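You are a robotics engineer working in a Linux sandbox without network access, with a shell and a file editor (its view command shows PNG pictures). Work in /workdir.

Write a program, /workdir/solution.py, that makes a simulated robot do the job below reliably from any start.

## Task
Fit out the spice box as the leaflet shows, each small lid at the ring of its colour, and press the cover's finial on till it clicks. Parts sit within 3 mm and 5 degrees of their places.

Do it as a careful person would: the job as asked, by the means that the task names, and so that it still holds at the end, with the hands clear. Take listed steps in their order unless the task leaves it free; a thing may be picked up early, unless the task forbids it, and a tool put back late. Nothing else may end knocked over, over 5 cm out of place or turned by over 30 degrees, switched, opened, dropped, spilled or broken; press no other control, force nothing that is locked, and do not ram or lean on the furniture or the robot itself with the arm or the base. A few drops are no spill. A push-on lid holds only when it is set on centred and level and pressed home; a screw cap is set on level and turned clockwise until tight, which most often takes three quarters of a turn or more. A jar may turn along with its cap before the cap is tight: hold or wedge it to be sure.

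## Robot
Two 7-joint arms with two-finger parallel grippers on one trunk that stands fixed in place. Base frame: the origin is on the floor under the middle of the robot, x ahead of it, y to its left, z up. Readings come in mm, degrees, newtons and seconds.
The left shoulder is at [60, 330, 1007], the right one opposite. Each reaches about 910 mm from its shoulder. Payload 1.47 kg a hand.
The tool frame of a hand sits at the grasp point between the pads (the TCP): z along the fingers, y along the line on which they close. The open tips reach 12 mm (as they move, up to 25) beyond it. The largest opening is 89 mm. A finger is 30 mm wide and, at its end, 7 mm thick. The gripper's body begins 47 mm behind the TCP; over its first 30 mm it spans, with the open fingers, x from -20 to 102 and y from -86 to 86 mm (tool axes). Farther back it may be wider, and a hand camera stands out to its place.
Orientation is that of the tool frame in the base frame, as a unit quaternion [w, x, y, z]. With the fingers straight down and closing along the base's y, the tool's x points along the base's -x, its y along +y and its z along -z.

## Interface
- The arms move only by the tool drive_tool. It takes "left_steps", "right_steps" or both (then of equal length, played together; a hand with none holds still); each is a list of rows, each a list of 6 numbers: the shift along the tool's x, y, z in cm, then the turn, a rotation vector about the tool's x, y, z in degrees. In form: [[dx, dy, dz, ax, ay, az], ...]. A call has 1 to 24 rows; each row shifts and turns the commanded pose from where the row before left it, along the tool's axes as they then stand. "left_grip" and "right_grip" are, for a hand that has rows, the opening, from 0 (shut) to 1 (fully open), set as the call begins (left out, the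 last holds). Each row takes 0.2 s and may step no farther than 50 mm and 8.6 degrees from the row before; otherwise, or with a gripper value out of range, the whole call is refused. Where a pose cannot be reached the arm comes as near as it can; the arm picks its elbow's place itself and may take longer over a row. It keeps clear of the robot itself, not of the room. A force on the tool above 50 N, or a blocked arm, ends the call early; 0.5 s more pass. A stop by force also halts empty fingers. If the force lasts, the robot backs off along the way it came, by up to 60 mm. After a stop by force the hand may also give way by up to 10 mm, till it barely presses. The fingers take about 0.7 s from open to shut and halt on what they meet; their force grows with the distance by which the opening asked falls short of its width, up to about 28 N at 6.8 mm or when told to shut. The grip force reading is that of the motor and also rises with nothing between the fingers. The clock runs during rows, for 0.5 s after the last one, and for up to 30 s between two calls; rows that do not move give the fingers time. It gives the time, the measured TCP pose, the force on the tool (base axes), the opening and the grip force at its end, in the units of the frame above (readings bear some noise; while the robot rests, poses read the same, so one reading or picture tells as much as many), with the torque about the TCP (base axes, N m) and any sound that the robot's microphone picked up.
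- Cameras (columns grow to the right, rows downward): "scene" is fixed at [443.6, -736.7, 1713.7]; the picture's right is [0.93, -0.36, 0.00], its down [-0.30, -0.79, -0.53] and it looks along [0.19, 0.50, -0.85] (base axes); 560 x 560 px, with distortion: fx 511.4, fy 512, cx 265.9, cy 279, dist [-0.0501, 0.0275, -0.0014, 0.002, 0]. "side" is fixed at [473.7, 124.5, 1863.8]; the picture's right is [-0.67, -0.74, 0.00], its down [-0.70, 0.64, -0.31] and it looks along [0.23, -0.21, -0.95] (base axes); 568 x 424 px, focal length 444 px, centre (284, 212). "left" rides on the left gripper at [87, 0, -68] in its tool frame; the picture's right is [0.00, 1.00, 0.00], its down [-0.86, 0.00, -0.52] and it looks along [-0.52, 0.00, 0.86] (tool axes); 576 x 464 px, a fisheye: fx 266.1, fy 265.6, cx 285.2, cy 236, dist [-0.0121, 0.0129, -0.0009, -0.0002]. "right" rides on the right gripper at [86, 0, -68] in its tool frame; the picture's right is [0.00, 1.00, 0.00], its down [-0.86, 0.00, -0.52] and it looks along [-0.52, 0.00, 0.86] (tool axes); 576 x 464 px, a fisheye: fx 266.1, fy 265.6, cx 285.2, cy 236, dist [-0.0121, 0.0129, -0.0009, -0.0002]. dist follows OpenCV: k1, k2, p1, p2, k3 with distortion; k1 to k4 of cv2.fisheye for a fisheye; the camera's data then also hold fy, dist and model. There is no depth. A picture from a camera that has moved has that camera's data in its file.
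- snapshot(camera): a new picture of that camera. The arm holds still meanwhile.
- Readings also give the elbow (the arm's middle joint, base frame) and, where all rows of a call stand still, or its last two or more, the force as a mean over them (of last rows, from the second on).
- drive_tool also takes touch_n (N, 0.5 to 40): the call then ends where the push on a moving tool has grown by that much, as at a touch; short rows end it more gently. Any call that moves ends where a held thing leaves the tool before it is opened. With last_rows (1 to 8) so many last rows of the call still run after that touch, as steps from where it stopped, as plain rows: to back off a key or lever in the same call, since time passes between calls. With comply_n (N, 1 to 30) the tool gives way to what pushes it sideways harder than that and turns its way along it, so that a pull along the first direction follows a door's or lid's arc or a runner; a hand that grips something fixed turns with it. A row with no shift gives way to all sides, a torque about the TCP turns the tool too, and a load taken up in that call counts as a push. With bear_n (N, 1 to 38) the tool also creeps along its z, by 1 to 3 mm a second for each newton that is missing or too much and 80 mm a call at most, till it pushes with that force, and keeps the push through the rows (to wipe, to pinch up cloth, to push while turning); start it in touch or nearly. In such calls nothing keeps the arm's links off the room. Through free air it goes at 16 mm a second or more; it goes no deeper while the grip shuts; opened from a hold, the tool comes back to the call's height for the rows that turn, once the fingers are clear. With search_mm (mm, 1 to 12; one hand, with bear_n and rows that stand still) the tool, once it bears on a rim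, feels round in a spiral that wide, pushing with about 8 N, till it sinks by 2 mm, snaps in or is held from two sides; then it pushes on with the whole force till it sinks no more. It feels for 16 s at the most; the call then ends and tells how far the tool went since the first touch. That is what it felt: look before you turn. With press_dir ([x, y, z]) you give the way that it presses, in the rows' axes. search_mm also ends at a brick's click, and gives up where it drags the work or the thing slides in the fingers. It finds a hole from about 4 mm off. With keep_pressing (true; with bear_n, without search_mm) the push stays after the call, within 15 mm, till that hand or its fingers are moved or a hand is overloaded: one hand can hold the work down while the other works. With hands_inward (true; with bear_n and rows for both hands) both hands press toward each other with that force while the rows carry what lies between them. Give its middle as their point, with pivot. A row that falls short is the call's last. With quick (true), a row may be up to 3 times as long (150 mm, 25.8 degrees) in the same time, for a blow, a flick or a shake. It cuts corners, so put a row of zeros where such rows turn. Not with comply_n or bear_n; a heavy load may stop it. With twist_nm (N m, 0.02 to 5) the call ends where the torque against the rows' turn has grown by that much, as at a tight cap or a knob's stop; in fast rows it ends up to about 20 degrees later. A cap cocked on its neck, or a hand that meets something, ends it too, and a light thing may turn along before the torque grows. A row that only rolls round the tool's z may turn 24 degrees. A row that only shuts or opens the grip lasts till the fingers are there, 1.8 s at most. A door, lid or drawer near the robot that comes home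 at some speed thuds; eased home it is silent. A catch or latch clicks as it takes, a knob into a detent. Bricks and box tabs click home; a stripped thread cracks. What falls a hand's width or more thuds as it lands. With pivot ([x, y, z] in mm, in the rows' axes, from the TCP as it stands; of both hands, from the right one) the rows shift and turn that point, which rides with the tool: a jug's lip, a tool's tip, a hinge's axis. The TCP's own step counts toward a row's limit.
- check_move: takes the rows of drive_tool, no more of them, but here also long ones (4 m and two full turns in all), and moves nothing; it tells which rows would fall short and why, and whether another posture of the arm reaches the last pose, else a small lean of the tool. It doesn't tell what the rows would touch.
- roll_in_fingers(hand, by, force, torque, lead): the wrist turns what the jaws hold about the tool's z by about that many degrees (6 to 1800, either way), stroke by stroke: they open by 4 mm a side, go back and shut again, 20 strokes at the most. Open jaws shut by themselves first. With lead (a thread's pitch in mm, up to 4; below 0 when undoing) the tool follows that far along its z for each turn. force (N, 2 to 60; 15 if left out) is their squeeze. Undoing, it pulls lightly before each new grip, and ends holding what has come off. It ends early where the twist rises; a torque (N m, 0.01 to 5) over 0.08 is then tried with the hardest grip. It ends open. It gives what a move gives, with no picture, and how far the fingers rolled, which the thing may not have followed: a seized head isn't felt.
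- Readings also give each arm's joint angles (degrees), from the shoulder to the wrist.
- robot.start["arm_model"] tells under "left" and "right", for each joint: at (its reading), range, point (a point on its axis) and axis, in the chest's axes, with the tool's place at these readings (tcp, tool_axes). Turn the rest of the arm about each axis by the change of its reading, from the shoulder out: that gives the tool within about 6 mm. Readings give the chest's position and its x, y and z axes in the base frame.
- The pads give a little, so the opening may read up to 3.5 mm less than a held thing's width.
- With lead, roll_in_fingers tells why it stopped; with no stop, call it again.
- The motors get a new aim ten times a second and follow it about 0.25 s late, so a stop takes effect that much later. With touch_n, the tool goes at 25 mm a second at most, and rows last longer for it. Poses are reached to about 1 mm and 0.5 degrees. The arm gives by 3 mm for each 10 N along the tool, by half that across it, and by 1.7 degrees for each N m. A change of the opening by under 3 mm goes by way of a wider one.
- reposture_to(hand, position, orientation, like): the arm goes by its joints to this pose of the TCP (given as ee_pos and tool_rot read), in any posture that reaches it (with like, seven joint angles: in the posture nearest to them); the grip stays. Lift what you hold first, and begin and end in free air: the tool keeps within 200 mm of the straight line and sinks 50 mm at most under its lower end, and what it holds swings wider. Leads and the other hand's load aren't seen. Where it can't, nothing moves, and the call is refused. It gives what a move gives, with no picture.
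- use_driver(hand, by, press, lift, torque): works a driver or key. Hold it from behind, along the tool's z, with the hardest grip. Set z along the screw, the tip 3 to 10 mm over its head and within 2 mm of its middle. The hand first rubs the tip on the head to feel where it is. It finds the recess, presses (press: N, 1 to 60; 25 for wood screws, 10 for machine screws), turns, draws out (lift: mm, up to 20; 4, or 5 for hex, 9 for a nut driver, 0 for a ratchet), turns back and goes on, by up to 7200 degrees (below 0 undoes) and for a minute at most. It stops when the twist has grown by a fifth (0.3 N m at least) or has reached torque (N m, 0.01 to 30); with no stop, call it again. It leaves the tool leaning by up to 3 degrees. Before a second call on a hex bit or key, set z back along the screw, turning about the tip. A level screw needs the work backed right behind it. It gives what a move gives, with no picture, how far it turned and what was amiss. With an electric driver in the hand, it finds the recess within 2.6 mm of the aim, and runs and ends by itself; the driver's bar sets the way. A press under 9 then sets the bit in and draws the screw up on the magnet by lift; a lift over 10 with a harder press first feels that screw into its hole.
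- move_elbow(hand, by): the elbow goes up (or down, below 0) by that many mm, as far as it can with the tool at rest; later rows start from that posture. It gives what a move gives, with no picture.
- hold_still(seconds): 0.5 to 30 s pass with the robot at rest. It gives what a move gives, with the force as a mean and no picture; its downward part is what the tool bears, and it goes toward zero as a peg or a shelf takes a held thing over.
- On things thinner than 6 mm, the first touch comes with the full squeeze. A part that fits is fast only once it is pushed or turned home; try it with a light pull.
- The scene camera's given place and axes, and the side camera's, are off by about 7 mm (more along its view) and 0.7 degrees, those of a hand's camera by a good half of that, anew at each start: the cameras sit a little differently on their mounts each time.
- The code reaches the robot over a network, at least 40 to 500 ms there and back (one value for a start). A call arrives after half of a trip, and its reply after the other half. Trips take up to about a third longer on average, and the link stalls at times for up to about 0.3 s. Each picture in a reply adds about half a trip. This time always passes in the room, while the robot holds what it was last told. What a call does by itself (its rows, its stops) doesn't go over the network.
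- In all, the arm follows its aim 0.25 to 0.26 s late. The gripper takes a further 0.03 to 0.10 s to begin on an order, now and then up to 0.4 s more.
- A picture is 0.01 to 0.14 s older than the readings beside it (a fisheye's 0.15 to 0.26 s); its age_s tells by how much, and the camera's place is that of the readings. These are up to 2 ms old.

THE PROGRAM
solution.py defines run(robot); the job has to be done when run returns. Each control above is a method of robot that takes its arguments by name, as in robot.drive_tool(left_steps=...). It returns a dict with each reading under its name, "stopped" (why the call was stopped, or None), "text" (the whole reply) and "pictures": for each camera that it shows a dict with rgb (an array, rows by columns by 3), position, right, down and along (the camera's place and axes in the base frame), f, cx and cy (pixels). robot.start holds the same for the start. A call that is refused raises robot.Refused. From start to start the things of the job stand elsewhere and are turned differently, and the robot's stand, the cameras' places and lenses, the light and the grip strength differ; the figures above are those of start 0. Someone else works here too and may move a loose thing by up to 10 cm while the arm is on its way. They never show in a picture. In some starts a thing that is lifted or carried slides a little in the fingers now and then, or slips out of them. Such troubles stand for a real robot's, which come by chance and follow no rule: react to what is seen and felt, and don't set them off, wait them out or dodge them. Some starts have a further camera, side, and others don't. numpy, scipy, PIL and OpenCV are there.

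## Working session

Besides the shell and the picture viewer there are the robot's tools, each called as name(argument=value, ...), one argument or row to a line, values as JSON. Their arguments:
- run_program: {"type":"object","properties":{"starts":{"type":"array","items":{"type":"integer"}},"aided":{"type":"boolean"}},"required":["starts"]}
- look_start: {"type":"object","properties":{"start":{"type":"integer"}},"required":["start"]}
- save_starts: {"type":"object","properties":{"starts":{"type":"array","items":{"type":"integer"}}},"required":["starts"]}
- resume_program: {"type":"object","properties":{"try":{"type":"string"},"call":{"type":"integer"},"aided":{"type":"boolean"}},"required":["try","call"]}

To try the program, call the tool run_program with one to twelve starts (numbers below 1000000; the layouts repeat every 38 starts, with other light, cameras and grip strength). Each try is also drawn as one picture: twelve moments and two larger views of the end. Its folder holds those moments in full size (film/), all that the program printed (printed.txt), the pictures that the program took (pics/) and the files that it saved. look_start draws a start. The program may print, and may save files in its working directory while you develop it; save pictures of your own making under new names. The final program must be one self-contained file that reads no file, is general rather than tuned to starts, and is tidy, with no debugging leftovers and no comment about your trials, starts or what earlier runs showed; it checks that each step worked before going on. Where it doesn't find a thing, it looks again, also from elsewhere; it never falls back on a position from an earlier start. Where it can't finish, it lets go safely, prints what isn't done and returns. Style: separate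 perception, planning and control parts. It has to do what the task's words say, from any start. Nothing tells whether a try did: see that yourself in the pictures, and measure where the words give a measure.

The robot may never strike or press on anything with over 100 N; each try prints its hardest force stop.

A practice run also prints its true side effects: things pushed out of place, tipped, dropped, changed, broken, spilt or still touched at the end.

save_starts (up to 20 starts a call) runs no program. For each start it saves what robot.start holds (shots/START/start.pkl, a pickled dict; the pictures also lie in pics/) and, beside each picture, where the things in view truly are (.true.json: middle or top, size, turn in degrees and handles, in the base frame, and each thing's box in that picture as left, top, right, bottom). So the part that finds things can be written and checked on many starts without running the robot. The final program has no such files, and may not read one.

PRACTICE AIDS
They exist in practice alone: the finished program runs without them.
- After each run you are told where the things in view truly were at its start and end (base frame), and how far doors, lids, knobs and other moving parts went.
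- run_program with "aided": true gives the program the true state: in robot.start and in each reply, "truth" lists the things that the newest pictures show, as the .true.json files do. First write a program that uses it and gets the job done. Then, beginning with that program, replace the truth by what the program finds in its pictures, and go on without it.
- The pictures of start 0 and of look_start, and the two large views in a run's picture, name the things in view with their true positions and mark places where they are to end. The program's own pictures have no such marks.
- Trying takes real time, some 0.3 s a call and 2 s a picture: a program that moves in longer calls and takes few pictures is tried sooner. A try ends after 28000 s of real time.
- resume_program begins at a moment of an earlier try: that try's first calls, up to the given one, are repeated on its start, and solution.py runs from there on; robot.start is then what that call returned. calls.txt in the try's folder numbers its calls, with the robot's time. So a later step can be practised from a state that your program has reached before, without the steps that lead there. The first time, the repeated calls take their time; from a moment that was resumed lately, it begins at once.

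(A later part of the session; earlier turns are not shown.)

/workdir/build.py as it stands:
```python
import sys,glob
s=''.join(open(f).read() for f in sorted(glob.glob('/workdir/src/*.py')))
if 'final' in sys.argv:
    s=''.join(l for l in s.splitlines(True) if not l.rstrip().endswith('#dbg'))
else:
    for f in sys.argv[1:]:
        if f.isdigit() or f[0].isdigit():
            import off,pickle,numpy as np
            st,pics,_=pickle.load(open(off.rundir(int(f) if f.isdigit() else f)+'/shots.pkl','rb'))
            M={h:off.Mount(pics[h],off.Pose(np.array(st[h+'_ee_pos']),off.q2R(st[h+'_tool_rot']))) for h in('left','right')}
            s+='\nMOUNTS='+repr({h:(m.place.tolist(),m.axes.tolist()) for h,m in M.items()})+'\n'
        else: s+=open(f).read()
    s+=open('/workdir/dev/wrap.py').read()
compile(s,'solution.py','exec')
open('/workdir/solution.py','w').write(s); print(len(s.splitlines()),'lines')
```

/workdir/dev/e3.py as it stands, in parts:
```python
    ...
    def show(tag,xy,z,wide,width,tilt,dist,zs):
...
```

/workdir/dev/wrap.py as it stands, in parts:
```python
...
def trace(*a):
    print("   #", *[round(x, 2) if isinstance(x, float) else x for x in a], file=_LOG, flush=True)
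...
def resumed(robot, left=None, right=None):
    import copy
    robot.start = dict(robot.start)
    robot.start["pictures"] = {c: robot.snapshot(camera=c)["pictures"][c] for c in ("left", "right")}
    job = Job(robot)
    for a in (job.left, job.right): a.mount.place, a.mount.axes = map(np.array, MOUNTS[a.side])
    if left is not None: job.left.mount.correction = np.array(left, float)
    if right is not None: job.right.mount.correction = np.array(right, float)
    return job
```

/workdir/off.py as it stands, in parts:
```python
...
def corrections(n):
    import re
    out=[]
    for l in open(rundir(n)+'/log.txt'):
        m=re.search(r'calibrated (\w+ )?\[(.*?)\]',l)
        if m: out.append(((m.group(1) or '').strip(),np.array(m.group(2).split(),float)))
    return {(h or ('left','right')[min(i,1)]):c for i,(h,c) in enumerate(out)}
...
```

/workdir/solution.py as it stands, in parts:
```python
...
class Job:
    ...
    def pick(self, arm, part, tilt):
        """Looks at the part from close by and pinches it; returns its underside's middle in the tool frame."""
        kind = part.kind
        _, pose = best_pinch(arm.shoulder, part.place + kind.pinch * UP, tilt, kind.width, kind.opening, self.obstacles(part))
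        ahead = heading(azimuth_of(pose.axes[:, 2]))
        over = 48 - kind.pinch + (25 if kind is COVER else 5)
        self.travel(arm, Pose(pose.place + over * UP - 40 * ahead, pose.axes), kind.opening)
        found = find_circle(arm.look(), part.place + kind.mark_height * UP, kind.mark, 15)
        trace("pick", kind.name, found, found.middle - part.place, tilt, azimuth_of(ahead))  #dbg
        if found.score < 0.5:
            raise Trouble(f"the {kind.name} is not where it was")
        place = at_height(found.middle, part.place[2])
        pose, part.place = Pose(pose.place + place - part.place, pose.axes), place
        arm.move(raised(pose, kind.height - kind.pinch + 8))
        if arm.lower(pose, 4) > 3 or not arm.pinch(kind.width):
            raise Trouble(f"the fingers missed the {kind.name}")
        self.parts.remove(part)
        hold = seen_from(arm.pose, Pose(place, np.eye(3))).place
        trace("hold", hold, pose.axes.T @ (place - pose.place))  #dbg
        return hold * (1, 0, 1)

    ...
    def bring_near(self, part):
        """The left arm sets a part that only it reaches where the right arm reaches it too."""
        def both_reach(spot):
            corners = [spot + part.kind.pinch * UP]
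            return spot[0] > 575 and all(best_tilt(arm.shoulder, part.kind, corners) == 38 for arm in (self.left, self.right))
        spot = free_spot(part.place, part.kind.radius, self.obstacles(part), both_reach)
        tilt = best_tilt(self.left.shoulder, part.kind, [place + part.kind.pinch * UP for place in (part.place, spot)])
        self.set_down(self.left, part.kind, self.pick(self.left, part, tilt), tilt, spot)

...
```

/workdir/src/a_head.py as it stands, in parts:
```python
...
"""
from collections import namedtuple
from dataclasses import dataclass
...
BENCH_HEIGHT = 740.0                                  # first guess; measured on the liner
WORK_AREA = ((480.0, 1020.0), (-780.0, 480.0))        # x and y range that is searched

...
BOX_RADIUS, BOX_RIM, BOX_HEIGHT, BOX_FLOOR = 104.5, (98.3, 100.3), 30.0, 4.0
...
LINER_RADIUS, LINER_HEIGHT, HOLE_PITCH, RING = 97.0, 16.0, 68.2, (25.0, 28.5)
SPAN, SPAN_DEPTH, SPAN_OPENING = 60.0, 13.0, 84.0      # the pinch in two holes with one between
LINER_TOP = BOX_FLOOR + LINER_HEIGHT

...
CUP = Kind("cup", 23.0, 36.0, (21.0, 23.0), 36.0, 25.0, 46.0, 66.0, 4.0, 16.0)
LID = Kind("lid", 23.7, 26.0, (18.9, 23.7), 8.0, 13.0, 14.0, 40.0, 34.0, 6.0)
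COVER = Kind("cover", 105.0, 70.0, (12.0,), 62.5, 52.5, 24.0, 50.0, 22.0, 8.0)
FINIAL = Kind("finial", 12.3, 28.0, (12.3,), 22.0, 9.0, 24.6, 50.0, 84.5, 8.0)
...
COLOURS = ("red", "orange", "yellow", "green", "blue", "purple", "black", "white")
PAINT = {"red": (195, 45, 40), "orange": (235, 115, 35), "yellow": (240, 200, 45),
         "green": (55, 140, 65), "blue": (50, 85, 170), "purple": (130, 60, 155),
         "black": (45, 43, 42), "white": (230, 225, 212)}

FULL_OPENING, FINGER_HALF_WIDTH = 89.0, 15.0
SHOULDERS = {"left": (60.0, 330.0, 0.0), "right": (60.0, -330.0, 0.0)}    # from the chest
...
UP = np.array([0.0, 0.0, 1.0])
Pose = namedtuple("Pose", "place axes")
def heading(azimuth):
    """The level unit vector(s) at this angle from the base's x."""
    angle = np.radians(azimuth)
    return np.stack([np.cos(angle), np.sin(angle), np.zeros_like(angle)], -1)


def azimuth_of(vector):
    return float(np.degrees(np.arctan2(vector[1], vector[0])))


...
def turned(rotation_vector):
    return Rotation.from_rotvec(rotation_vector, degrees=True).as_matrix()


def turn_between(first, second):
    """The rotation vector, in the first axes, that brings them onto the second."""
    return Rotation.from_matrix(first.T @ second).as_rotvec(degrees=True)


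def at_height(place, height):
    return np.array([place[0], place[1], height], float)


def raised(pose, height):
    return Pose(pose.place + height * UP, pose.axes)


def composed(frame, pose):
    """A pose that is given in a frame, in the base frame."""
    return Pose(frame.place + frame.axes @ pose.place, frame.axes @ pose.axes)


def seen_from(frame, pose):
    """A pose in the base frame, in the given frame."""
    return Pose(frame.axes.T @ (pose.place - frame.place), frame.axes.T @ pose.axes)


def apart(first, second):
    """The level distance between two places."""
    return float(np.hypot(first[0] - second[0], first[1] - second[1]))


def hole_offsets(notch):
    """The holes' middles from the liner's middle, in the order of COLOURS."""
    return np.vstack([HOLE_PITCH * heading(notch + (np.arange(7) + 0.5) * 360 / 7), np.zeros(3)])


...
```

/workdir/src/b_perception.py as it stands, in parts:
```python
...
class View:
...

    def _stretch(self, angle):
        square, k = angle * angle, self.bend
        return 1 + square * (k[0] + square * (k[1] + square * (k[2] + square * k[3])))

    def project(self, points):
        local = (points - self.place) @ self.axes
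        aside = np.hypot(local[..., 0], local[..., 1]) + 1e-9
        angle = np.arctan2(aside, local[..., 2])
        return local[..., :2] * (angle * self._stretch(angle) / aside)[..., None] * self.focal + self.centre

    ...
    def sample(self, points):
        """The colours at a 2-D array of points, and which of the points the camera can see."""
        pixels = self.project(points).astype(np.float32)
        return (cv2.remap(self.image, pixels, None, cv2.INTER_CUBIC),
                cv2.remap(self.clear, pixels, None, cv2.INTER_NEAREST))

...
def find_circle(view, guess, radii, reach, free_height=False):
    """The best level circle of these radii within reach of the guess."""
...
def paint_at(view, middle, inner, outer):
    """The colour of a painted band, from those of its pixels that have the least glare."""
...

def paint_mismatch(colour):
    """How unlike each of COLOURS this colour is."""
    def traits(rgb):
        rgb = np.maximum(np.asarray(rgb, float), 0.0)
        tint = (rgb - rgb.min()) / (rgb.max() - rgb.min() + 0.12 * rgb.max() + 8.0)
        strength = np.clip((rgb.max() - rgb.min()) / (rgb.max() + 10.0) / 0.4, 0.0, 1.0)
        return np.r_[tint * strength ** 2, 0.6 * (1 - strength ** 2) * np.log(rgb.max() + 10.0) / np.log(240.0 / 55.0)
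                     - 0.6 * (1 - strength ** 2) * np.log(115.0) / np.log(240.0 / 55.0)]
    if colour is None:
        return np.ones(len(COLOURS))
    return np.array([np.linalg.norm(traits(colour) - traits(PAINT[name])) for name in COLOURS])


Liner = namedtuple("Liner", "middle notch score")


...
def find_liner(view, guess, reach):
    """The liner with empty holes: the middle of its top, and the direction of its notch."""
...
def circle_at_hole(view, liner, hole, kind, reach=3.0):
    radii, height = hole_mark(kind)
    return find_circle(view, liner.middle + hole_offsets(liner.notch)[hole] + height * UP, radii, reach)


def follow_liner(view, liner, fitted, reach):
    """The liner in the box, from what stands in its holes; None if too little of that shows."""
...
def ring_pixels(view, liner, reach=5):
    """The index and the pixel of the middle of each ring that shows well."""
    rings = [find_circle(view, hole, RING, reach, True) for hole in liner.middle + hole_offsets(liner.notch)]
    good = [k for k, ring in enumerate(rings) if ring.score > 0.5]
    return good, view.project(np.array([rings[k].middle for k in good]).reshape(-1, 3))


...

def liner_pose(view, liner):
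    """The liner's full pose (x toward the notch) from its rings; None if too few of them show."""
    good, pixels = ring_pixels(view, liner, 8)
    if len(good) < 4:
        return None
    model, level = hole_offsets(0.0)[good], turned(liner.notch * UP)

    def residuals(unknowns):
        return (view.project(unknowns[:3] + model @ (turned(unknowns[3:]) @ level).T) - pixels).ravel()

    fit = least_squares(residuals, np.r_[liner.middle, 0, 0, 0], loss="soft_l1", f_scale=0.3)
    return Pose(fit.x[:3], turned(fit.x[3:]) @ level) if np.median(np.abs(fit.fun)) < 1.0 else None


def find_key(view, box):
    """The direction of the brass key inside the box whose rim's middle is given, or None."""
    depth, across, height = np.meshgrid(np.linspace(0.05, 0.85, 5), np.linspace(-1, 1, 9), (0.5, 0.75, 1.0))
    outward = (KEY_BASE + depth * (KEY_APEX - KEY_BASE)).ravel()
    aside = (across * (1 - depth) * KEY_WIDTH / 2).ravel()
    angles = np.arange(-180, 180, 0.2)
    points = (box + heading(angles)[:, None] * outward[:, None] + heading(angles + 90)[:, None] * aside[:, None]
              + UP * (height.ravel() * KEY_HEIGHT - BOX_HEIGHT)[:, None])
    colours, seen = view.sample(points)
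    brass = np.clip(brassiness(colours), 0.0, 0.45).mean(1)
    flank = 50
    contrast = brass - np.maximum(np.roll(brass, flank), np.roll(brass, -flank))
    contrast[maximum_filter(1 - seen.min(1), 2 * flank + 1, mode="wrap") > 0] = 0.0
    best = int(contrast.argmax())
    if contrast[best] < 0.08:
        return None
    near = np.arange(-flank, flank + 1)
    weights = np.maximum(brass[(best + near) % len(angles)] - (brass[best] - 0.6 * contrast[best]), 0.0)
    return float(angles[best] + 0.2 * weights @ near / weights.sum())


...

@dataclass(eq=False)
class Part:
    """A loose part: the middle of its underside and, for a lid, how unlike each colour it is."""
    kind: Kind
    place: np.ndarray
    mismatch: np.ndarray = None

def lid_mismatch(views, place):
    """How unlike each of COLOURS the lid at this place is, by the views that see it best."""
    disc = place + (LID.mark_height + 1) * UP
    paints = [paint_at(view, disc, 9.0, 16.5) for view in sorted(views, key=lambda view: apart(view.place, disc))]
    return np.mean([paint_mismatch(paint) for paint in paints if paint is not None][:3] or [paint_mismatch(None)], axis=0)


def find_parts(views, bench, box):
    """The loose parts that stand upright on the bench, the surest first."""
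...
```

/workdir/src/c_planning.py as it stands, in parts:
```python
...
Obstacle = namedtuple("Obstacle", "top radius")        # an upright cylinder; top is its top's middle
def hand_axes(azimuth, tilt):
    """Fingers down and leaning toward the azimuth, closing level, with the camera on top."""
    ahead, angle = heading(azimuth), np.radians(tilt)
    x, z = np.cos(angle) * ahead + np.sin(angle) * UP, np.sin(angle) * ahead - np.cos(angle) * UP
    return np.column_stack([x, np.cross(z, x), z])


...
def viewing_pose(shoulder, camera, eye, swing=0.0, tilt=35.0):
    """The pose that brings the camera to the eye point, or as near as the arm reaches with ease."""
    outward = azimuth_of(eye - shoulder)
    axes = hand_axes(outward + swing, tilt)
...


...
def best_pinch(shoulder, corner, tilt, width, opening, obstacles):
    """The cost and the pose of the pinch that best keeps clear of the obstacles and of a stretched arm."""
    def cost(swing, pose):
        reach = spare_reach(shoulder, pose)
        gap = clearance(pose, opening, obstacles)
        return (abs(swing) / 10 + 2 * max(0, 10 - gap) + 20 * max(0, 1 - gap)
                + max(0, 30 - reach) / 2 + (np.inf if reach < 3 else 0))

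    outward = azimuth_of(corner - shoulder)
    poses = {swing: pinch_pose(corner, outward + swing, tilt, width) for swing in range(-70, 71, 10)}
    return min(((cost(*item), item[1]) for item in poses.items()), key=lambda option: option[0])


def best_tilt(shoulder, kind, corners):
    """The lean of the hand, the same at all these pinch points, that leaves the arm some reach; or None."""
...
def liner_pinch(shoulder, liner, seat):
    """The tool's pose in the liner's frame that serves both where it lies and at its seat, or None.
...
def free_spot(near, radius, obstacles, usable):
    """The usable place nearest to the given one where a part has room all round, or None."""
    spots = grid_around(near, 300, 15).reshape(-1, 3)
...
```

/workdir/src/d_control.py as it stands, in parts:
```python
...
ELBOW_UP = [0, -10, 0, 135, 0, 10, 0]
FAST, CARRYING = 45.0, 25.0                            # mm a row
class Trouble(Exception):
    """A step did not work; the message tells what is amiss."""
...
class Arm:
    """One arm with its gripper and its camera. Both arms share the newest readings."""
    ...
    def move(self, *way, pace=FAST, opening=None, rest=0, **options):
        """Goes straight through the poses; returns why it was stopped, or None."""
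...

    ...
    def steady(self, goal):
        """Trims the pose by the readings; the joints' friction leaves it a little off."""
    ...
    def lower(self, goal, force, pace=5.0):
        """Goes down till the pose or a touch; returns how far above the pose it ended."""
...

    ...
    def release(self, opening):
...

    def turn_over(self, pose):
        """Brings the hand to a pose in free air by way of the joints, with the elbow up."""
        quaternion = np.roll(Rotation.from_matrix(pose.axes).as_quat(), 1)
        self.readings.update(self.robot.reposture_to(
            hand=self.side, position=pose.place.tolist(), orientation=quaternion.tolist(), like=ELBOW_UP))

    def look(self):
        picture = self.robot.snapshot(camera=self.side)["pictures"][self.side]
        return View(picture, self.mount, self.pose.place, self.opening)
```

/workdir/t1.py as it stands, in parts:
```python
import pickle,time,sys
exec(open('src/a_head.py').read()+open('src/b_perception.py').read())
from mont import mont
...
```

```bash
cd /workdir && cp -r src src_v1 && python3 - <<'EOF'
s=open('src/b_perception.py').read()
s=s.replace('''    def _stretch(self, angle):''','''    def within(self, frame):
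        """The same view with all places counted in another frame, whose x-y plane is then the level."""
        view = copy.copy(self)
        view.place, view.axes = seen_from(frame, Pose(self.place, self.axes))
        return view

    def _stretch(self, angle):''')
a=s.index('def paint_mismatch'); b=s.index('Liner = namedtuple')
s=s[:a]+'''def paint_traits(colour):
    """A colour's tint, or its lightness as far as it is grey; both depend little on the light."""
    colour = np.maximum(np.asarray(colour, float), 0.0)
    top, spread = colour.max(), np.ptp(colour)
    vivid = min(spread / (top + 10.0) / 0.4, 1.0) ** 2
    tint = (colour - colour.min()) / (spread + 0.12 * top + 8.0)
    return np.r_[vivid * tint, (1 - vivid) * 0.4 * np.log((top + 10.0) / 115.0)]


def paint_mismatch(colour):
    """How unlike each of COLOURS this colour is."""
    if colour is None:
        return np.ones(len(COLOURS))
    return np.array([np.linalg.norm(paint_traits(colour) - paint_traits(PAINT[name])) for name in COLOURS])


'''+s[b:]
a=s.index('def liner_pose'); b=s.index('def find_key')
s=s[:a]+'''def liner_pose(view, pose):
    """The liner's full pose (x toward the notch) from a rough one; None if too few of its rings show."""
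    for reach in (9, 4):
        local = view.within(pose)
        good, pixels = ring_pixels(local, Liner(np.zeros(3), 0.0, 0.0), reach)
        if len(good) < 4:
            return None
        holes = hole_offsets(0.0)[good]
        fit = least_squares(lambda x: (local.project(x[:3] + holes @ turned(x[3:]).T) - pixels).ravel(),
                            np.zeros(6), loss="soft_l1", f_scale=0.3)
        pose = composed(pose, Pose(fit.x[:3], turned(fit.x[3:])))
    trace("liner_pose", len(good), np.median(np.abs(fit.fun)), pose.place, lean_of(pose))  #dbg
    return pose if np.median(np.abs(fit.fun)) < 0.8 else None


def cup_is_seated(view, liner, hole):
    """Whether a cup's rim shows as a bright line where it belongs."""
    rim = circle_at_hole(view, liner, hole, CUP, 1.5).middle
    radii = np.array([19.5, 20.3, 21.6, 22.4, 23.7, 24.5])
    colours, seen = view.sample(rim + heading(np.arange(0, 360, 5.0))[:, None] * radii[None, :, None])
    inside, on, outside = colours[seen.all(1)].reshape(-1, 3, 6).mean(2).T + 10.0
    line = np.sum(on > 1.05 * np.maximum(inside, outside)) / max(len(on), 36)
    trace("cup?", hole, line, apart(rim, liner.hole(hole)))  #dbg
    return line > 0.25 and apart(rim, liner.hole(hole)) < 1.8


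def lid_is_seated(view, liner, hole):
    """Whether a lid of the ring's colour shows where it belongs."""
    rim = circle_at_hole(view, liner, hole, LID, 2.0)
    mismatch = paint_mismatch(paint_at(view, rim.middle + UP, *LID_PAINT))
    trace("lid?", hole, rim.score, apart(rim.middle, liner.hole(hole)), mismatch[hole], mismatch.min())  #dbg
    return (rim.score > 0.6 and apart(rim.middle, liner.hole(hole)) < 2.0
            and mismatch[hole] < min(0.4, mismatch.min() + 0.1) and not cup_is_seated(view, liner, hole))


'''+s[b:]
s=s.replace('''Liner = namedtuple("Liner", "middle notch score")
''','''class Liner(namedtuple("Liner", "middle notch score")):
    """The liner lying level: the middle of its top and the direction of its notch."""

    @property
    def pose(self):
        return Pose(self.middle, turned(self.notch * UP))

    def hole(self, hole):
        return self.middle + hole_offsets(self.notch)[hole]
''')
s=s.replace("liner.middle + hole_offsets(liner.notch)[hole] + height * UP","liner.hole(hole) + height * UP")
s=s.replace("paint_at(view, disc, 9.0, 16.5)","paint_at(view, disc, *LID_PAINT)").replace("\n\n\n\n\n@dataclass","\n\n\n@dataclass")
open('src/b_perception.py','w').write(s)
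s=open('src/a_head.py').read()
s=s.replace("from collections","import copy\nfrom collections")
s=s.replace("FULL_OPENING, FINGER","LID_PAINT = (9.0, 16.5)                               # the radii between which a lid is painted\n\nFULL_OPENING, FINGER")
s=s.replace('''def apart(first''','''def lean_of(pose):
    """The angle between a pose's z and the vertical."""
    return float(np.degrees(np.arccos(np.clip(pose.axes[2, 2], -1.0, 1.0))))


def apart(first''')
open('src/a_head.py','w').write(s)

s=open('src/c_planning.py').read()
s=s.replace('''        return (abs(swing) / 10 + 2 * max(0, 10 - gap) + 20 * max(0, 1 - gap)''','''        return (abs(swing) / 10 + max(0, 6 - gap) + 20 * max(0, 1.5 - gap)''')
s=s.replace('''"""The cost and the pose of the pinch that best''','''"""The pinch that best''')
s=s.replace('''    return min(((cost(*item), item[1]) for item in poses.items()), key=lambda option: option[0])''','''    return min(poses.items(), key=lambda item: cost(*item))[1]''')
s=s.replace("range(-70, 71, 10)","range(-60, 61, 10)")
s+='''

def height_over(start, goal, radius, obstacles):
    """The top of the highest obstacle near the straight way of something that wide."""
    way = np.linspace(start[:2], goal[:2], 60)
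    return max((top[2] for top, other in obstacles
                if np.linalg.norm(way - top[:2], axis=1).min() < radius + other + 15), default=-np.inf)


class Scene:
    """What is known of the bench: its height, the box, what is fitted and what lies loose."""

    def __init__(self):
        self.bench = BENCH_HEIGHT
        self.box = None                                # the middle of its rim
        self.liner = None                              # once it is in the box
        self.fitted = [None] * 8                       # the kind of part on top at each hole
        self.covered = False
        self.parts = []

    def level(self, place, height):
        return at_height(place, self.bench + height)

    def loose(self, kind):
        return [part for part in self.parts if part.kind is kind]

    def obstacles(self, without=None):
        """All that stands on the bench but for one loose part, or what is in one hole."""
        things = [Obstacle(part.place + part.kind.height * UP, part.kind.radius)
                  for part in self.parts if part is not without]
        things += [Obstacle(self.level(self.liner.hole(hole), kind.seat + kind.height), kind.radius)
                   for hole, kind in enumerate(self.fitted) if kind and hole != without]
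        if self.covered:
            things += [Obstacle(self.level(self.box, COVER.seat + height), radius)
                       for height, radius in ((COVER_DOME, COVER.radius), (COVER.height, 15.0))]
        return things + [Obstacle(self.level(self.box, BOX_HEIGHT), BOX_RADIUS)]
'''
open('src/c_planning.py','w').write(s)
s=open('src/a_head.py').read()
s=s.replace("LINER_TOP = BOX","COVER_DOME = 50.0\nLINER_TOP = BOX")
open('src/a_head.py','w').write(s)

s=open('src/d_control.py').read()
a=s.index("    def turn_over"); b=s.index("    def look(")
s=s[:a]+'''    def turn_over(self, pose):
        """Brings the hand to a pose in free air by way of the joints, with the elbow up."""
        quaternion = np.roll(Rotation.from_matrix(pose.axes).as_quat(), 1)
        try:
            self.readings.update(self.robot.reposture_to(
                hand=self.side, position=pose.place.tolist(), orientation=quaternion.tolist(), like=ELBOW_UP))
        except self.robot.Refused as refusal:
            raise Trouble(f"the {self.side} arm can't change its posture: {refusal}") from refusal

    @property
    def is_twisted(self):
        """Whether the joints that roll have wound up against each other."""
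        return np.abs(self.readings[f"{self.side}_joint angles"])[2::2].max() > 60

'''+s[b:]
open('src/d_control.py','w').write(s)
EOF
cat > src/e_job.py <<'EOF'


# ======================================================================================
# The job
# ======================================================================================

PARKING = {"left": Pose(np.array([430.0, 520.0, 1020.0]), hand_axes(20, 35)),
           "right": Pose(np.array([470.0, -480.0, 1020.0]), hand_axes(-15, 35))}
# Height, way back, way aside, swing and tilt of the views that a camera is calibrated by.
CALIBRATION_VIEWS = ((200, 30, 0, 0, 30), (200, 50, -70, 40, 35), (200, 70, 70, 15, 48),
                     (260, 110, 0, 0, 42), (200, 70, -70, -15, 48), (200, 50, 70, -40, 35))
SURVEY_STOPS = (250, 100, -50, -200, -380, -560)
NUDGES = ((0, 0), (0, 0), (1.2, 0), (-1.2, 0), (0, 1.2), (0, -1.2))
TRIES = 6

# A part in the fingers: its underside's middle in the tool frame, the hand's lean, where it stood.
Hold = namedtuple("Hold", "kind offset tilt origin")


class Job:
    def __init__(self, robot):
        readings = dict(robot.start)
        self.left, self.right = (Arm(robot, side, readings) for side in ("left", "right"))
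        self.scene = Scene()
        self.level = self.scene.level
        self.hold = None
        self.surveyed = False

    # ---- getting about and looking

    def travel(self, arm, goal, opening=None, height=112.0):
        other = self.left if arm is self.right else self.right
        if apart(other.pose.place, PARKING[other.side].place) > 30:
            self.park(other)
        arm.travel(goal, self.scene.bench + height + COVER.seat * self.scene.covered, opening)

    def park(self, arm):
        arm.travel(PARKING[arm.side], self.scene.bench + 180, FULL_OPENING)
        if arm.is_twisted:
            arm.turn_over(PARKING[arm.side])

    def look_from(self, arm, eye, swing=0.0, tilt=35.0):
        self.travel(arm, viewing_pose(arm.shoulder, arm.mount.place, eye, swing, tilt), FULL_OPENING)
        return arm.look()

    def look_at(self, arm, place, height=200.0, back=40.0, aside=0.0, swing=0.0, tilt=35.0):
        ahead = azimuth_of(place - arm.shoulder) + swing
        eye = self.level(place, height) - back * heading(ahead) + aside * heading(ahead + 90)
        return self.look_from(arm, eye, swing, tilt)

    def get_ready(self):
        for arm in (self.left, self.right):
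            arm.move(Pose(PARKING[arm.side].place, arm.pose.axes))
            arm.turn_over(PARKING[arm.side])

    def calibrate(self, arm, liner):
        """Corrects the arm's camera by views of the liner; returns where that truly is."""
        views = [self.look_at(arm, liner.middle, *stance) for stance in CALIBRATION_VIEWS]
        correction, liner, miss = calibrate(views, [find_liner(view, liner.middle, 130) for view in views])
        trace("calibrated", arm.side, correction, liner, miss)  #dbg
        if miss > 1.2:
            raise Trouble("the views of the liner don't agree")
        arm.mount.correction = correction
        return liner

    def search_liner(self, arm, places):
        for place in places:
            view = self.look_at(arm, self.level(place, 0), 260, 50)
            liner = find_liner(view, self.level(place, LINER_HEIGHT + 8), 170)
            trace("liner", liner)  #dbg
            if liner.score > 0.55:
                return liner, view
        raise Trouble("the liner is not to be seen")

    def search_box(self):
        """The box's rim and the direction of its key."""
        arm = self.left
        for place in ((780, -150), (720, -270), (720, -20)):
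            view = self.look_at(arm, self.level(place, 0), 260, 40)
            box = find_circle(view, self.level(place, BOX_HEIGHT), BOX_RIM, 160)
            trace("box", box)  #dbg
            for back, swing in ((45, -15), (15, 0), (60, 15)) if box.score > 0.3 else ():
                view = self.look_at(arm, box.middle, 200, back, 0, swing, 36)
                box = find_circle(view, box.middle, BOX_RIM, 15)
                key = find_key(view, box.middle)
                trace("box", box, key)  #dbg
                if box.score > 0.4 and key is not None:
                    return box.middle, key
        raise Trouble("the box or its key is not to be seen")

    def follow_box(self, view, reaches=(8, 130)):
        """Brings the place of the box with the liner in it up to date."""
        scene = self.scene
        for reach in reaches:
            liner = follow_liner(view, scene.liner, scene.fitted, reach)
            if liner:
                scene.liner, scene.box = liner, self.level(liner.middle, BOX_HEIGHT)
                return
        raise Trouble("the box is not where it was")

    def survey(self, rows=(560,)):
        arm, scene, views = self.right, self.scene, []
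        for x in rows:
            for y in SURVEY_STOPS:
                eye = self.level((x, y), 265)
                views.append(self.look_from(arm, eye, -0.5 * azimuth_of(eye - arm.shoulder)))
        if arm.is_twisted:
            self.park(arm)
        if not scene.covered:
            self.follow_box(self.look_at(arm, scene.box, 230))
        scene.parts = find_parts(views, scene.bench, scene.box)
        self.surveyed = True

    def find(self, kind, fits=lambda part: True):
        """The loose parts of a kind that fit a test; looks again, from more places, if there is none."""
        for rows in (None, (560,), (560, 720)):
            if rows:
                self.survey(rows)
            parts = [part for part in self.scene.loose(kind) if fits(part)]
            if parts and self.surveyed:
                return parts
        raise Trouble(f"the {kind.name} is not to be seen")

    # ---- handling a round part

    def pick(self, arm, part, goal):
        """Looks at the part from close by and pinches it so that the hand also reaches the goal with it."""
        kind, scene = part.kind, self.scene
        tilt = best_tilt(arm.shoulder, kind, [place + kind.pinch * UP for place in (part.place, goal)])
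        if tilt is None:
            raise Trouble(f"the {kind.name} or its place is out of reach")
        pose = best_pinch(arm.shoulder, part.place + kind.pinch * UP, tilt, kind.width, kind.opening, scene.obstacles(part))
        over = max(kind.height + 25, 53) - kind.pinch
        self.travel(arm, backed(raised(pose, over), 40), kind.opening)
        found = find_circle(arm.look(), part.place + kind.mark_height * UP, kind.mark, 15)
        trace("pick", kind.name, found, found.middle - part.place, tilt, azimuth_of(pose.axes[:, 2]))  #dbg
        if found.score < 0.55:
            raise Trouble(f"the {kind.name} is not where it was")
        place = at_height(found.middle, part.place[2])
        pose = Pose(pose.place + place - part.place, pose.axes)
        arm.move(raised(pose, kind.height - kind.pinch + 8))
        if arm.lower(pose, 4) > 3 or not arm.pinch(kind.width):
            arm.release(kind.opening)
            raise Trouble(f"the fingers missed the {kind.name}")
        scene.parts.remove(part)
        self.hold = Hold(kind, seen_from(arm.pose, Pose(place, np.eye(3))).place * (1, 0, 1), tilt, place)

    def pose_for(self, arm, seat, obstacles):
        """The tool's pose with the underside of the held part at the seat."""
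        kind, offset, tilt, _ = self.hold
        axes = best_pinch(arm.shoulder, seat + kind.pinch * UP, tilt, kind.width, kind.width + 6, obstacles).axes
        return Pose(seat - axes @ offset, axes)

    def carry(self, arm, goal):
        """Goes to the pose, with the held part a little above all that is in its way."""
        kind, offset = self.hold[:2]
        ends = [pose.place + pose.axes @ offset for pose in (arm.pose, goal)]
        top = max(height_over(*ends, kind.radius + 25, self.scene.obstacles()), self.scene.bench) + 12
        arm.travel(goal, top - (goal.axes @ offset)[2])

    def set_down(self, arm, spot):
        kind = self.hold.kind
        pose = self.pose_for(arm, spot, self.scene.obstacles())
        self.carry(arm, raised(pose, 14))
        arm.lower(raised(pose, -4), 3)
        place = self.level(arm.pose.place + arm.pose.axes @ self.hold.offset, 0)
        arm.release(kind.opening)
        self.scene.parts.append(Part(kind, place))
        return self.scene.parts[-1]

    def spot_for(self, kind, near, arms, without=None):
        """A free place on the bench that these arms reach with ease."""
        def usable(spot):
            return spot[0] > BENCH_EDGE + 25 + kind.radius and all(
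                best_tilt(arm.shoulder, kind, [spot + kind.pinch * UP]) in (38, 42) for arm in arms)

        spot = free_spot(self.level(near, 0), kind.radius, self.scene.obstacles(without), usable)
        if spot is None:
            raise Trouble(f"there is no room to put the {kind.name} down")
        return spot

    def bring_near(self, part):
        """The left arm sets a part that only it reaches where the right arm reaches it too."""
        if best_tilt(self.right.shoulder, part.kind, [part.place + part.kind.pinch * UP]):
            return part
        spot = self.spot_for(part.kind, part.place, (self.left, self.right), part)
        self.pick(self.left, part, spot)
        return self.set_down(self.left, spot)

    def insert(self, pose, lead, beyond, slack):
        """Lowers the held part into its seat; where it lands on an edge, tries a little aside."""
        arm = self.right
        arm.move(Pose(at_height(pose.place, arm.pose.place[2]), pose.axes), raised(pose, lead + 4), pace=CARRYING, rest=1)
        for nudge in NUDGES:
            goal = Pose(pose.place + at_height(nudge, 0), pose.axes)
            arm.steady(raised(goal, lead + 4))
            gap = arm.lower(raised(goal, -beyond), 5) - beyond
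            trace("gap", gap, arm.pose.place - pose.place)  #dbg
            if gap < slack:
                return gap
        raise Trouble(f"the {self.hold.kind.name} does not go home")

    def fit_at_hole(self, part, hole):
        arm, scene, kind = self.right, self.scene, part.kind
        drop = 4.0 if kind is CUP else 0.0              # the fingers stop short of the cups around
        self.pick(arm, self.bring_near(part), self.level(scene.liner.hole(hole), kind.seat + drop))
        pose = self.pose_for(arm, self.level(scene.liner.hole(hole), kind.seat + drop), scene.obstacles(hole)[:-1])
        over = kind.height + 12 - drop
        self.carry(arm, backed(raised(pose, over), 55))
        view, before = arm.look(), scene.liner
        self.follow_box(view)
        if apart(scene.liner.hole(hole), before.hole(hole)) > 8:
            raise Trouble("the box has been moved")
        target = circle_at_hole(view, scene.liner, hole, scene.fitted[hole], 2.0)
        trace("fit", kind.name, hole, azimuth_of(pose.axes[:, 2]), scene.liner, "target", target.score, target.middle - scene.liner.hole(hole))  #dbg
        pose = Pose(self.level(target.middle, kind.seat + drop) - pose.axes @ self.hold.offset, pose.axes)
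        if kind is CUP:
            self.insert(pose, kind.lead - drop, 0.0, 6.0)
        else:
            self.insert(pose, kind.lead, 4.0, 2.5)
        arm.release(kind.width + 7)
        scene.fitted[hole] = kind
        arm.move(raised(arm.pose, over + 20), backed(raised(pose, over + 20), 45), rest=2, opening=kind.width + 7)
        if not self.is_seated(arm.look(), hole) and not self.is_seated(self.look_at(arm, scene.box, 210, 50), hole):
            scene.fitted[hole] = None if kind is CUP else CUP
            raise Trouble(f"the {kind.name} at the {COLOURS[hole]} ring is not seated")

    def is_seated(self, view, hole):
        self.follow_box(view)
        return (cup_is_seated if self.scene.fitted[hole] is CUP else lid_is_seated)(view, self.scene.liner, hole)

    # ---- trying again

    def make_safe(self):
        """Puts down what a hand still holds and lifts the hands clear."""
        self.surveyed = False
        for arm in (self.left, self.right):
            try:
                if arm.load and self.hold:
                    self.set_down(arm, self.spot_for(self.hold.kind, self.hold.origin, (arm,)))
            except Slipped:
                pass
            arm.move(Pose(at_height(arm.pose.place, max(arm.pose.place[2], self.scene.bench + 150)), arm.pose.axes))

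    def persist(self, step, *arguments):
        for tries_left in reversed(range(TRIES)):
            try:
                return step(*arguments)
            except Trouble as trouble:
                trace("TROUBLE", step.__name__, arguments, trouble, self.left.readings["clock"])  #dbg
                self.make_safe()
                if not tries_left:
                    raise

    # ---- the steps of the leaflet

    def fit_liner(self):
        self.persist(self.get_ready)
        home = self.persist(self.measure_bench)
        self.persist(self.seat_liner, home)
        self.persist(self.measure_box)

    def measure_bench(self):
        liner, _ = self.search_liner(self.left, LINER_PLACES)
        liner = self.calibrate(self.left, liner)
        self.scene.bench = liner.middle[2] - LINER_HEIGHT
        return liner.pose

    def measure_box(self):
        scene = self.scene
        liner, _ = self.search_liner(self.right, [scene.box] + LINER_PLACES[::-1])
        scene.liner = self.calibrate(self.right, liner)
        scene.bench = scene.liner.middle[2] - LINER_TOP
        scene.box = self.level(scene.liner.middle, BOX_HEIGHT)

    def locate_liner(self, near):
        """The liner's full pose, wherever it lies."""
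        liner, view = self.search_liner(self.left, [near] + LINER_PLACES)
        rough = liner_pose(view, liner.pose) or liner.pose
        for back, aside in ((50, 0), (30, 50), (30, -50)):
            pose = liner_pose(self.look_at(self.left, rough.place, rough.place[2] - self.scene.bench + 180, back, aside), rough)
            if pose and lean_of(pose) < 2.5 and pose.place[2] < self.scene.bench + LINER_HEIGHT + 2.5:
                return Pose(self.level(pose.place, LINER_HEIGHT), turned(azimuth_of(pose.axes[:, 0]) * UP))
            if pose:
                return pose
        raise Trouble("the liner is not where it was")

    def liner_is_seated(self, lying):
        box = find_circle(self.left.look(), self.level(lying.place, BOX_HEIGHT), BOX_RIM, 3)
        trace("liner seated?", box.score, box.middle - lying.place, lying.place[2] - self.scene.bench, lean_of(lying))  #dbg
        return box.score > 0.4 and lying.place[2] < self.scene.bench + LINER_TOP + 3.5 and lean_of(lying) < 2.5

    def seat_liner(self, home):
        arm, scene = self.left, self.scene
        if scene.box is not None:
            lying = self.locate_liner(arm.pose.place)
            if apart(lying.place, scene.box) < 15 and self.liner_is_seated(lying):
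                return
            if lying.place[2] > scene.bench + LINER_HEIGHT or apart(lying.place, scene.box) < BOX_RADIUS + LINER_RADIUS:
                self.put_liner_down(self.lift_liner(lying, home), home)
        scene.box, key = self.search_box()
        seat = Pose(self.level(scene.box, LINER_TOP), turned(key * UP))
        lying = self.locate_liner(home.place)
        pinch = self.lift_liner(lying, seat)
        arm.travel(raised(composed(seat, pinch), 46), arm.pose.place[2] - 2)
        held = liner_pose(arm.look(), raised(seat, 46))
        pinch = seen_from(held, arm.pose) if held else pinch
        if not held or not self.insert_liner(seat, pinch):
            self.put_liner_down(pinch, lying)
            raise Trouble("the liner does not go into the box")
        arm.release(SPAN_OPENING)
        if not self.liner_is_seated(self.locate_liner(scene.box)):
            raise Trouble("the liner is not seated")

    def lift_liner(self, lying, goal):
        arm = self.left
        pinch = liner_pinch(arm.shoulder, lying, goal)
        if pinch is None:
            raise Trouble("the liner or the box is out of reach")
        pose = composed(lying, pinch)
        self.travel(arm, composed(lying, raised(pinch, 22)), SPAN_OPENING, 90)
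        arm.move(pose, pace=5.0, touch_n=4, rest=1)
        if arm.pose.place[2] - pose.place[2] > 3 or not arm.pinch(SPAN):
            arm.release(SPAN_OPENING)
            raise Trouble("the fingers missed the liner")
        arm.move(raised(arm.pose, 50), pace=10)
        return pinch

    def insert_liner(self, seat, pinch):
        arm = self.left
        for (x, y), turn in zip(NUDGES, (0, 0, 1.2, -1.2, -1.2, 1.2)):
            pose = composed(Pose(seat.place + (x, y, 0), turned(turn * UP) @ seat.axes), pinch)
            arm.move(raised(pose, 32), pace=10, rest=1)
            arm.steady(raised(pose, 32))
            gap = arm.lower(raised(pose, -2), 4, 3) - 2
            held = liner_pose(arm.look(), raised(seat, gap))
            trace("liner gap", gap, held and (held.place - seat.place, turn_between(seat.axes, held.axes)))  #dbg
            if gap < 8:
                return True
            pinch = seen_from(held, arm.pose) if held else pinch
            arm.move(raised(arm.pose, 32 - gap), pace=10)
        return False

    def put_liner_down(self, pinch, place):
        arm = self.left
        pose = composed(place, pinch)
        arm.travel(raised(pose, 20), pose.place[2] + 50)
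        arm.lower(raised(pose, -3), 4)
        arm.release(SPAN_OPENING)

    def holes_far_first(self):
        return sorted(range(8), key=lambda hole: -apart(self.scene.liner.hole(hole), self.right.shoulder))

    def fit_cups(self):
        for hole in self.holes_far_first():
            self.persist(self.fit_cup, hole)

    def fit_cup(self, hole):
        self.fit_at_hole(min(self.find(CUP), key=lambda cup: apart(cup.place, self.scene.box)), hole)

    def fit_lids(self):
        for hole in self.holes_far_first():
            self.persist(self.fit_lid, hole)

    def fit_lid(self, hole):
        lids = self.find(LID, lambda lid: lid.mismatch is not None and lid.mismatch.argmin() == hole)
        self.fit_at_hole(min(lids, key=lambda lid: lid.mismatch[hole]), hole)

    def fit_cover(self):
        self.persist(self.seat_cover)

    def seat_cover(self):
        arm, scene = self.right, self.scene
        cover, = self.find(COVER)
        view = self.look_at(arm, scene.box, 230, 10)
        self.follow_box(view)
        rim = find_circle(view, scene.box, BOX_RIM, 3)
        trace("rim", rim, scene.liner)  #dbg
        seat = self.level((rim.middle + scene.box) / 2, COVER.seat)
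        self.pick(arm, cover, seat)
        pose = self.pose_for(arm, seat, [])
        self.carry(arm, raised(pose, LID.seat + LID.height + 12 - COVER.seat))
        self.insert(pose, COVER.lead + 4, 4.0, 2.5)
        arm.release(COVER.opening)
        scene.covered = True
        boss = find_circle(self.look_at(arm, seat, 240, 10), seat + COVER.mark_height * UP, COVER.mark, 10)
        trace("boss", boss.score, boss.middle - seat)  #dbg
        if boss.score < 0.5 or apart(boss.middle, seat) > 4:
            raise Trouble("the cover is not seated")
        scene.box = self.level(boss.middle, BOX_HEIGHT)

    def fit_finial(self):
        self.persist(self.press_finial)

    def press_finial(self):
        arm, scene = self.right, self.scene
        finial, = self.find(FINIAL)
        seat = self.level(scene.box, FINIAL.seat)
        self.pick(arm, self.bring_near(finial), seat)
        pose = self.pose_for(arm, seat, [])
        self.carry(arm, backed(raised(pose, 22), 50))
        view = arm.look()
        boss = find_circle(view, seat, COVER.mark, 8)
        expected = arm.pose.place + arm.pose.axes @ self.hold.offset + FINIAL.mark_height * UP
        held = find_circle(view, expected, FINIAL.mark, 4)
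        trace("boss", boss, find_circle(view, boss.middle + 7.5 * UP, (3.6,), 3), "held", held.score, held.middle - expected)  #dbg
        pose = Pose(boss.middle - pose.axes @ self.hold.offset, pose.axes)
        arm.move(raised(pose, 22), raised(pose, 12), pace=CARRYING, rest=1)
        arm.steady(raised(pose, 12))
        arm.look()
        for force in (4, 6, 6, 6, 6):
            trace("gap", arm.lower(raised(pose, -10), force, 2) - 10)
        arm.look()
        arm.release(FINIAL.opening)
        self.look_at(arm, seat, 270, 10)
        self.look_at(arm, seat, 220, 160, 0, 0, 65)


def run(robot):
    job = Job(robot)
    steps = {"liner": job.fit_liner, "cups": job.fit_cups, "lids": job.fit_lids,
             "cover": job.fit_cover, "finial": job.fit_finial}
    try:
        for name in list(steps):
            steps[name]()
            del steps[name]
    except Trouble as trouble:
        print(f"Not done: {', '.join(steps)}; {trouble}.")
    for arm in (job.right, job.left):
        job.park(arm)
EOF
python3 - <<'EOF'
s=open('/workdir/src/a_head.py').read()
s=s.replace('''def composed(''','''def backed(pose, way):
    """A hand's pose drawn back level, against the lean of its fingers."""
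    return Pose(pose.place - way * heading(azimuth_of(pose.axes[:, 2])), pose.axes)


def composed(''')
s=s.replace("WORK_AREA =","BENCH_EDGE = 535.0                                    # its front edge's x\nLINER_PLACES = [(820, 130), (700, 250), (720, 0), (760, -150)]    # where the liner is looked for\nWORK_AREA =")
open('/workdir/src/a_head.py','w').write(s)
s=open('/workdir/dev/wrap.py').read()
s=s.replace("    if left is not None:","    job.scene.bench = 740.06\n    if left is not None:")
open('/workdir/dev/wrap.py','w').write(s)
EOF
cat > dev/x5.py <<'EOF'

def run(robot):
    job = resumed(robot, [3.98, 1.82, -5.84, -0.17, -0.16, 0.18], [5.71, 0.72, -0.46, -0.2, -0.15, 0.39])
    sc = job.scene; sc.liner = Liner(np.array([817.55, -145.83, 760.06]), 5.56, 1); sc.box = job.level(sc.liner.middle, 30); sc.covered = True
    job.make_safe()
    job.fit_finial()
EOF
python3 build.py 12 dev/x5.py; tail -1 runs/015*/calls.txt
```

```text
1275 lines
267 530.4 s drive_tool
```

resume_program(
  try="015_start32",
  call=267,
  aided=true,
)

```text
start 32: the program ran to its end; ended at 625 s after 56 calls; force stops 0; side effects: none; picture: runs/016_start32/film.png
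truly, at the start (base frame, mm): spice box middle [814.0, -145.0, 755.0], turned -85.0 degrees; wooden liner middle [837.0, 112.0, 748.0], turned -66.0 degrees; spice cup middle [634.0, 306.0, 758.0], turned -74.0 degrees; white cup lid middle [662.0, -363.0, 753.0], turned -93.0 degrees; spice cup middle [595.0, 179.0, 758.0], turned -103.0 degrees; red cup lid middle [573.0, -461.0, 753.0], turned -82.0 degrees; spice cup middle [583.0, 75.0, 758.0], turned -81.0 degrees; orange cup lid middle [657.0, -526.0, 753.0], turned -79.0 degrees; spice cup middle [574.0, -33.0, 758.0], turned -95.0 degrees; yellow cup lid middle [580.0, -201.0, 753.0], turned -97.0 degrees; spice cup middle [704.0, 290.0, 758.0], turned -94.0 degrees; green cup lid middle [655.0, -453.0, 753.0], turned -92.0 degrees; spice cup middle [664.0, 146.0, 758.0], turned -92.0 degrees; blue cup lid middle [591.0, -605.0, 753.0], turned -78.0 degrees; spice cup middle [653.0, 76.0, 758.0], turned -99.0 degrees; purple cup lid middle [559.0, -292.0, 753.0], turned -89.0 degrees
truly, at the end (base frame, mm): spice box middle [815.0, -145.0, 755.0], turned -85.0 degrees; white cup lid middle [662.0, -363.0, 753.0], turned -93.0 degrees; yellow cup lid middle [580.0, -201.0, 753.0], turned -97.0 degrees; green cup lid middle [655.0, -453.0, 753.0], turned -92.0 degrees; spice cup middle [666.0, 145.0, 758.0], turned -92.0 degrees; blue cup lid middle [591.0, -605.0, 753.0], turned -78.0 degrees; purple cup lid middle [559.0, -292.0, 753.0], turned -89.0 degrees; chased cover middle [816.0, -145.0, 797.0], turned -53.0 degrees; cover finial middle [779.0, -154.0, 825.0], turned -89.0 degrees
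Traceback (most recent call last):
  File "solution.py", line 1259, in run
    _run(spy)
    ~~~~^^^^^
  File "solution.py", line 1215, in run
    job.fit_finial()
    ~~~~~~~~~~~~~~^^
  File "solution.py", line 1170, in fit_finial
    self.persist(self.press_finial)
    ~~~~~~~~~~~~^^^^^^^^^^^^^^^^^^^
  File "solution.py", line 1025, in persist
    return step(*arguments)
  File "solution.py", line 1174, in press_finial
    finial, = self.find(FINIAL)
              ~~~~~~~~~^^^^^^^^
  File "solution.py", line 895, in find
    self.survey(rows)
    ~~~~~~~~~~~^^^^^^
  File "solution.py", line 883, in survey
    views.append(self.look_from(arm, eye, -0.5 * azimuth_of(eye - arm.shoulder)))
                 ~~~~~~~~~~~~~~^^^^^^^^^^^^^^^^^^^^^^^^^^^^^^^^^^^^^^^^^^^^^^^^^
  File "solution.py", line 820, in look_from
    self.travel(arm, viewing_pose(arm.shoulder, arm.mount.place, eye, swing, tilt), FULL_OPENING)
    ~~~~~~~~~~~^^^^^^^^^^^^^^^^^^^^^^^^^^^^^^^^^^^^^^^^^^^^^^^^^^^^^^^^^^^^^^^^^^^^^^^^^^^^^^^^^^
  File "solution.py", line 812, in travel
    arm.travel(goal, self.scene.bench + height + COVER.seat * self.scene.covered, opening)
    ~~~~~~~~~~^^^^^^^^^^^^^^^^^^^^^^^^^^^^^^^^^^^^^^^^^^^^^^^^^^^^^^^^^^^^^^^^^^^^^^^^^^^^
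  File "solution.py", line 734, in travel
    raise Trouble(f"the {self.side} arm can't get to {goal.place.round()}")
<run_path>.Trouble: the right arm can't get to [530. 237. 899.]
real 107 cpu 9 clock 624.3 calls 56
```

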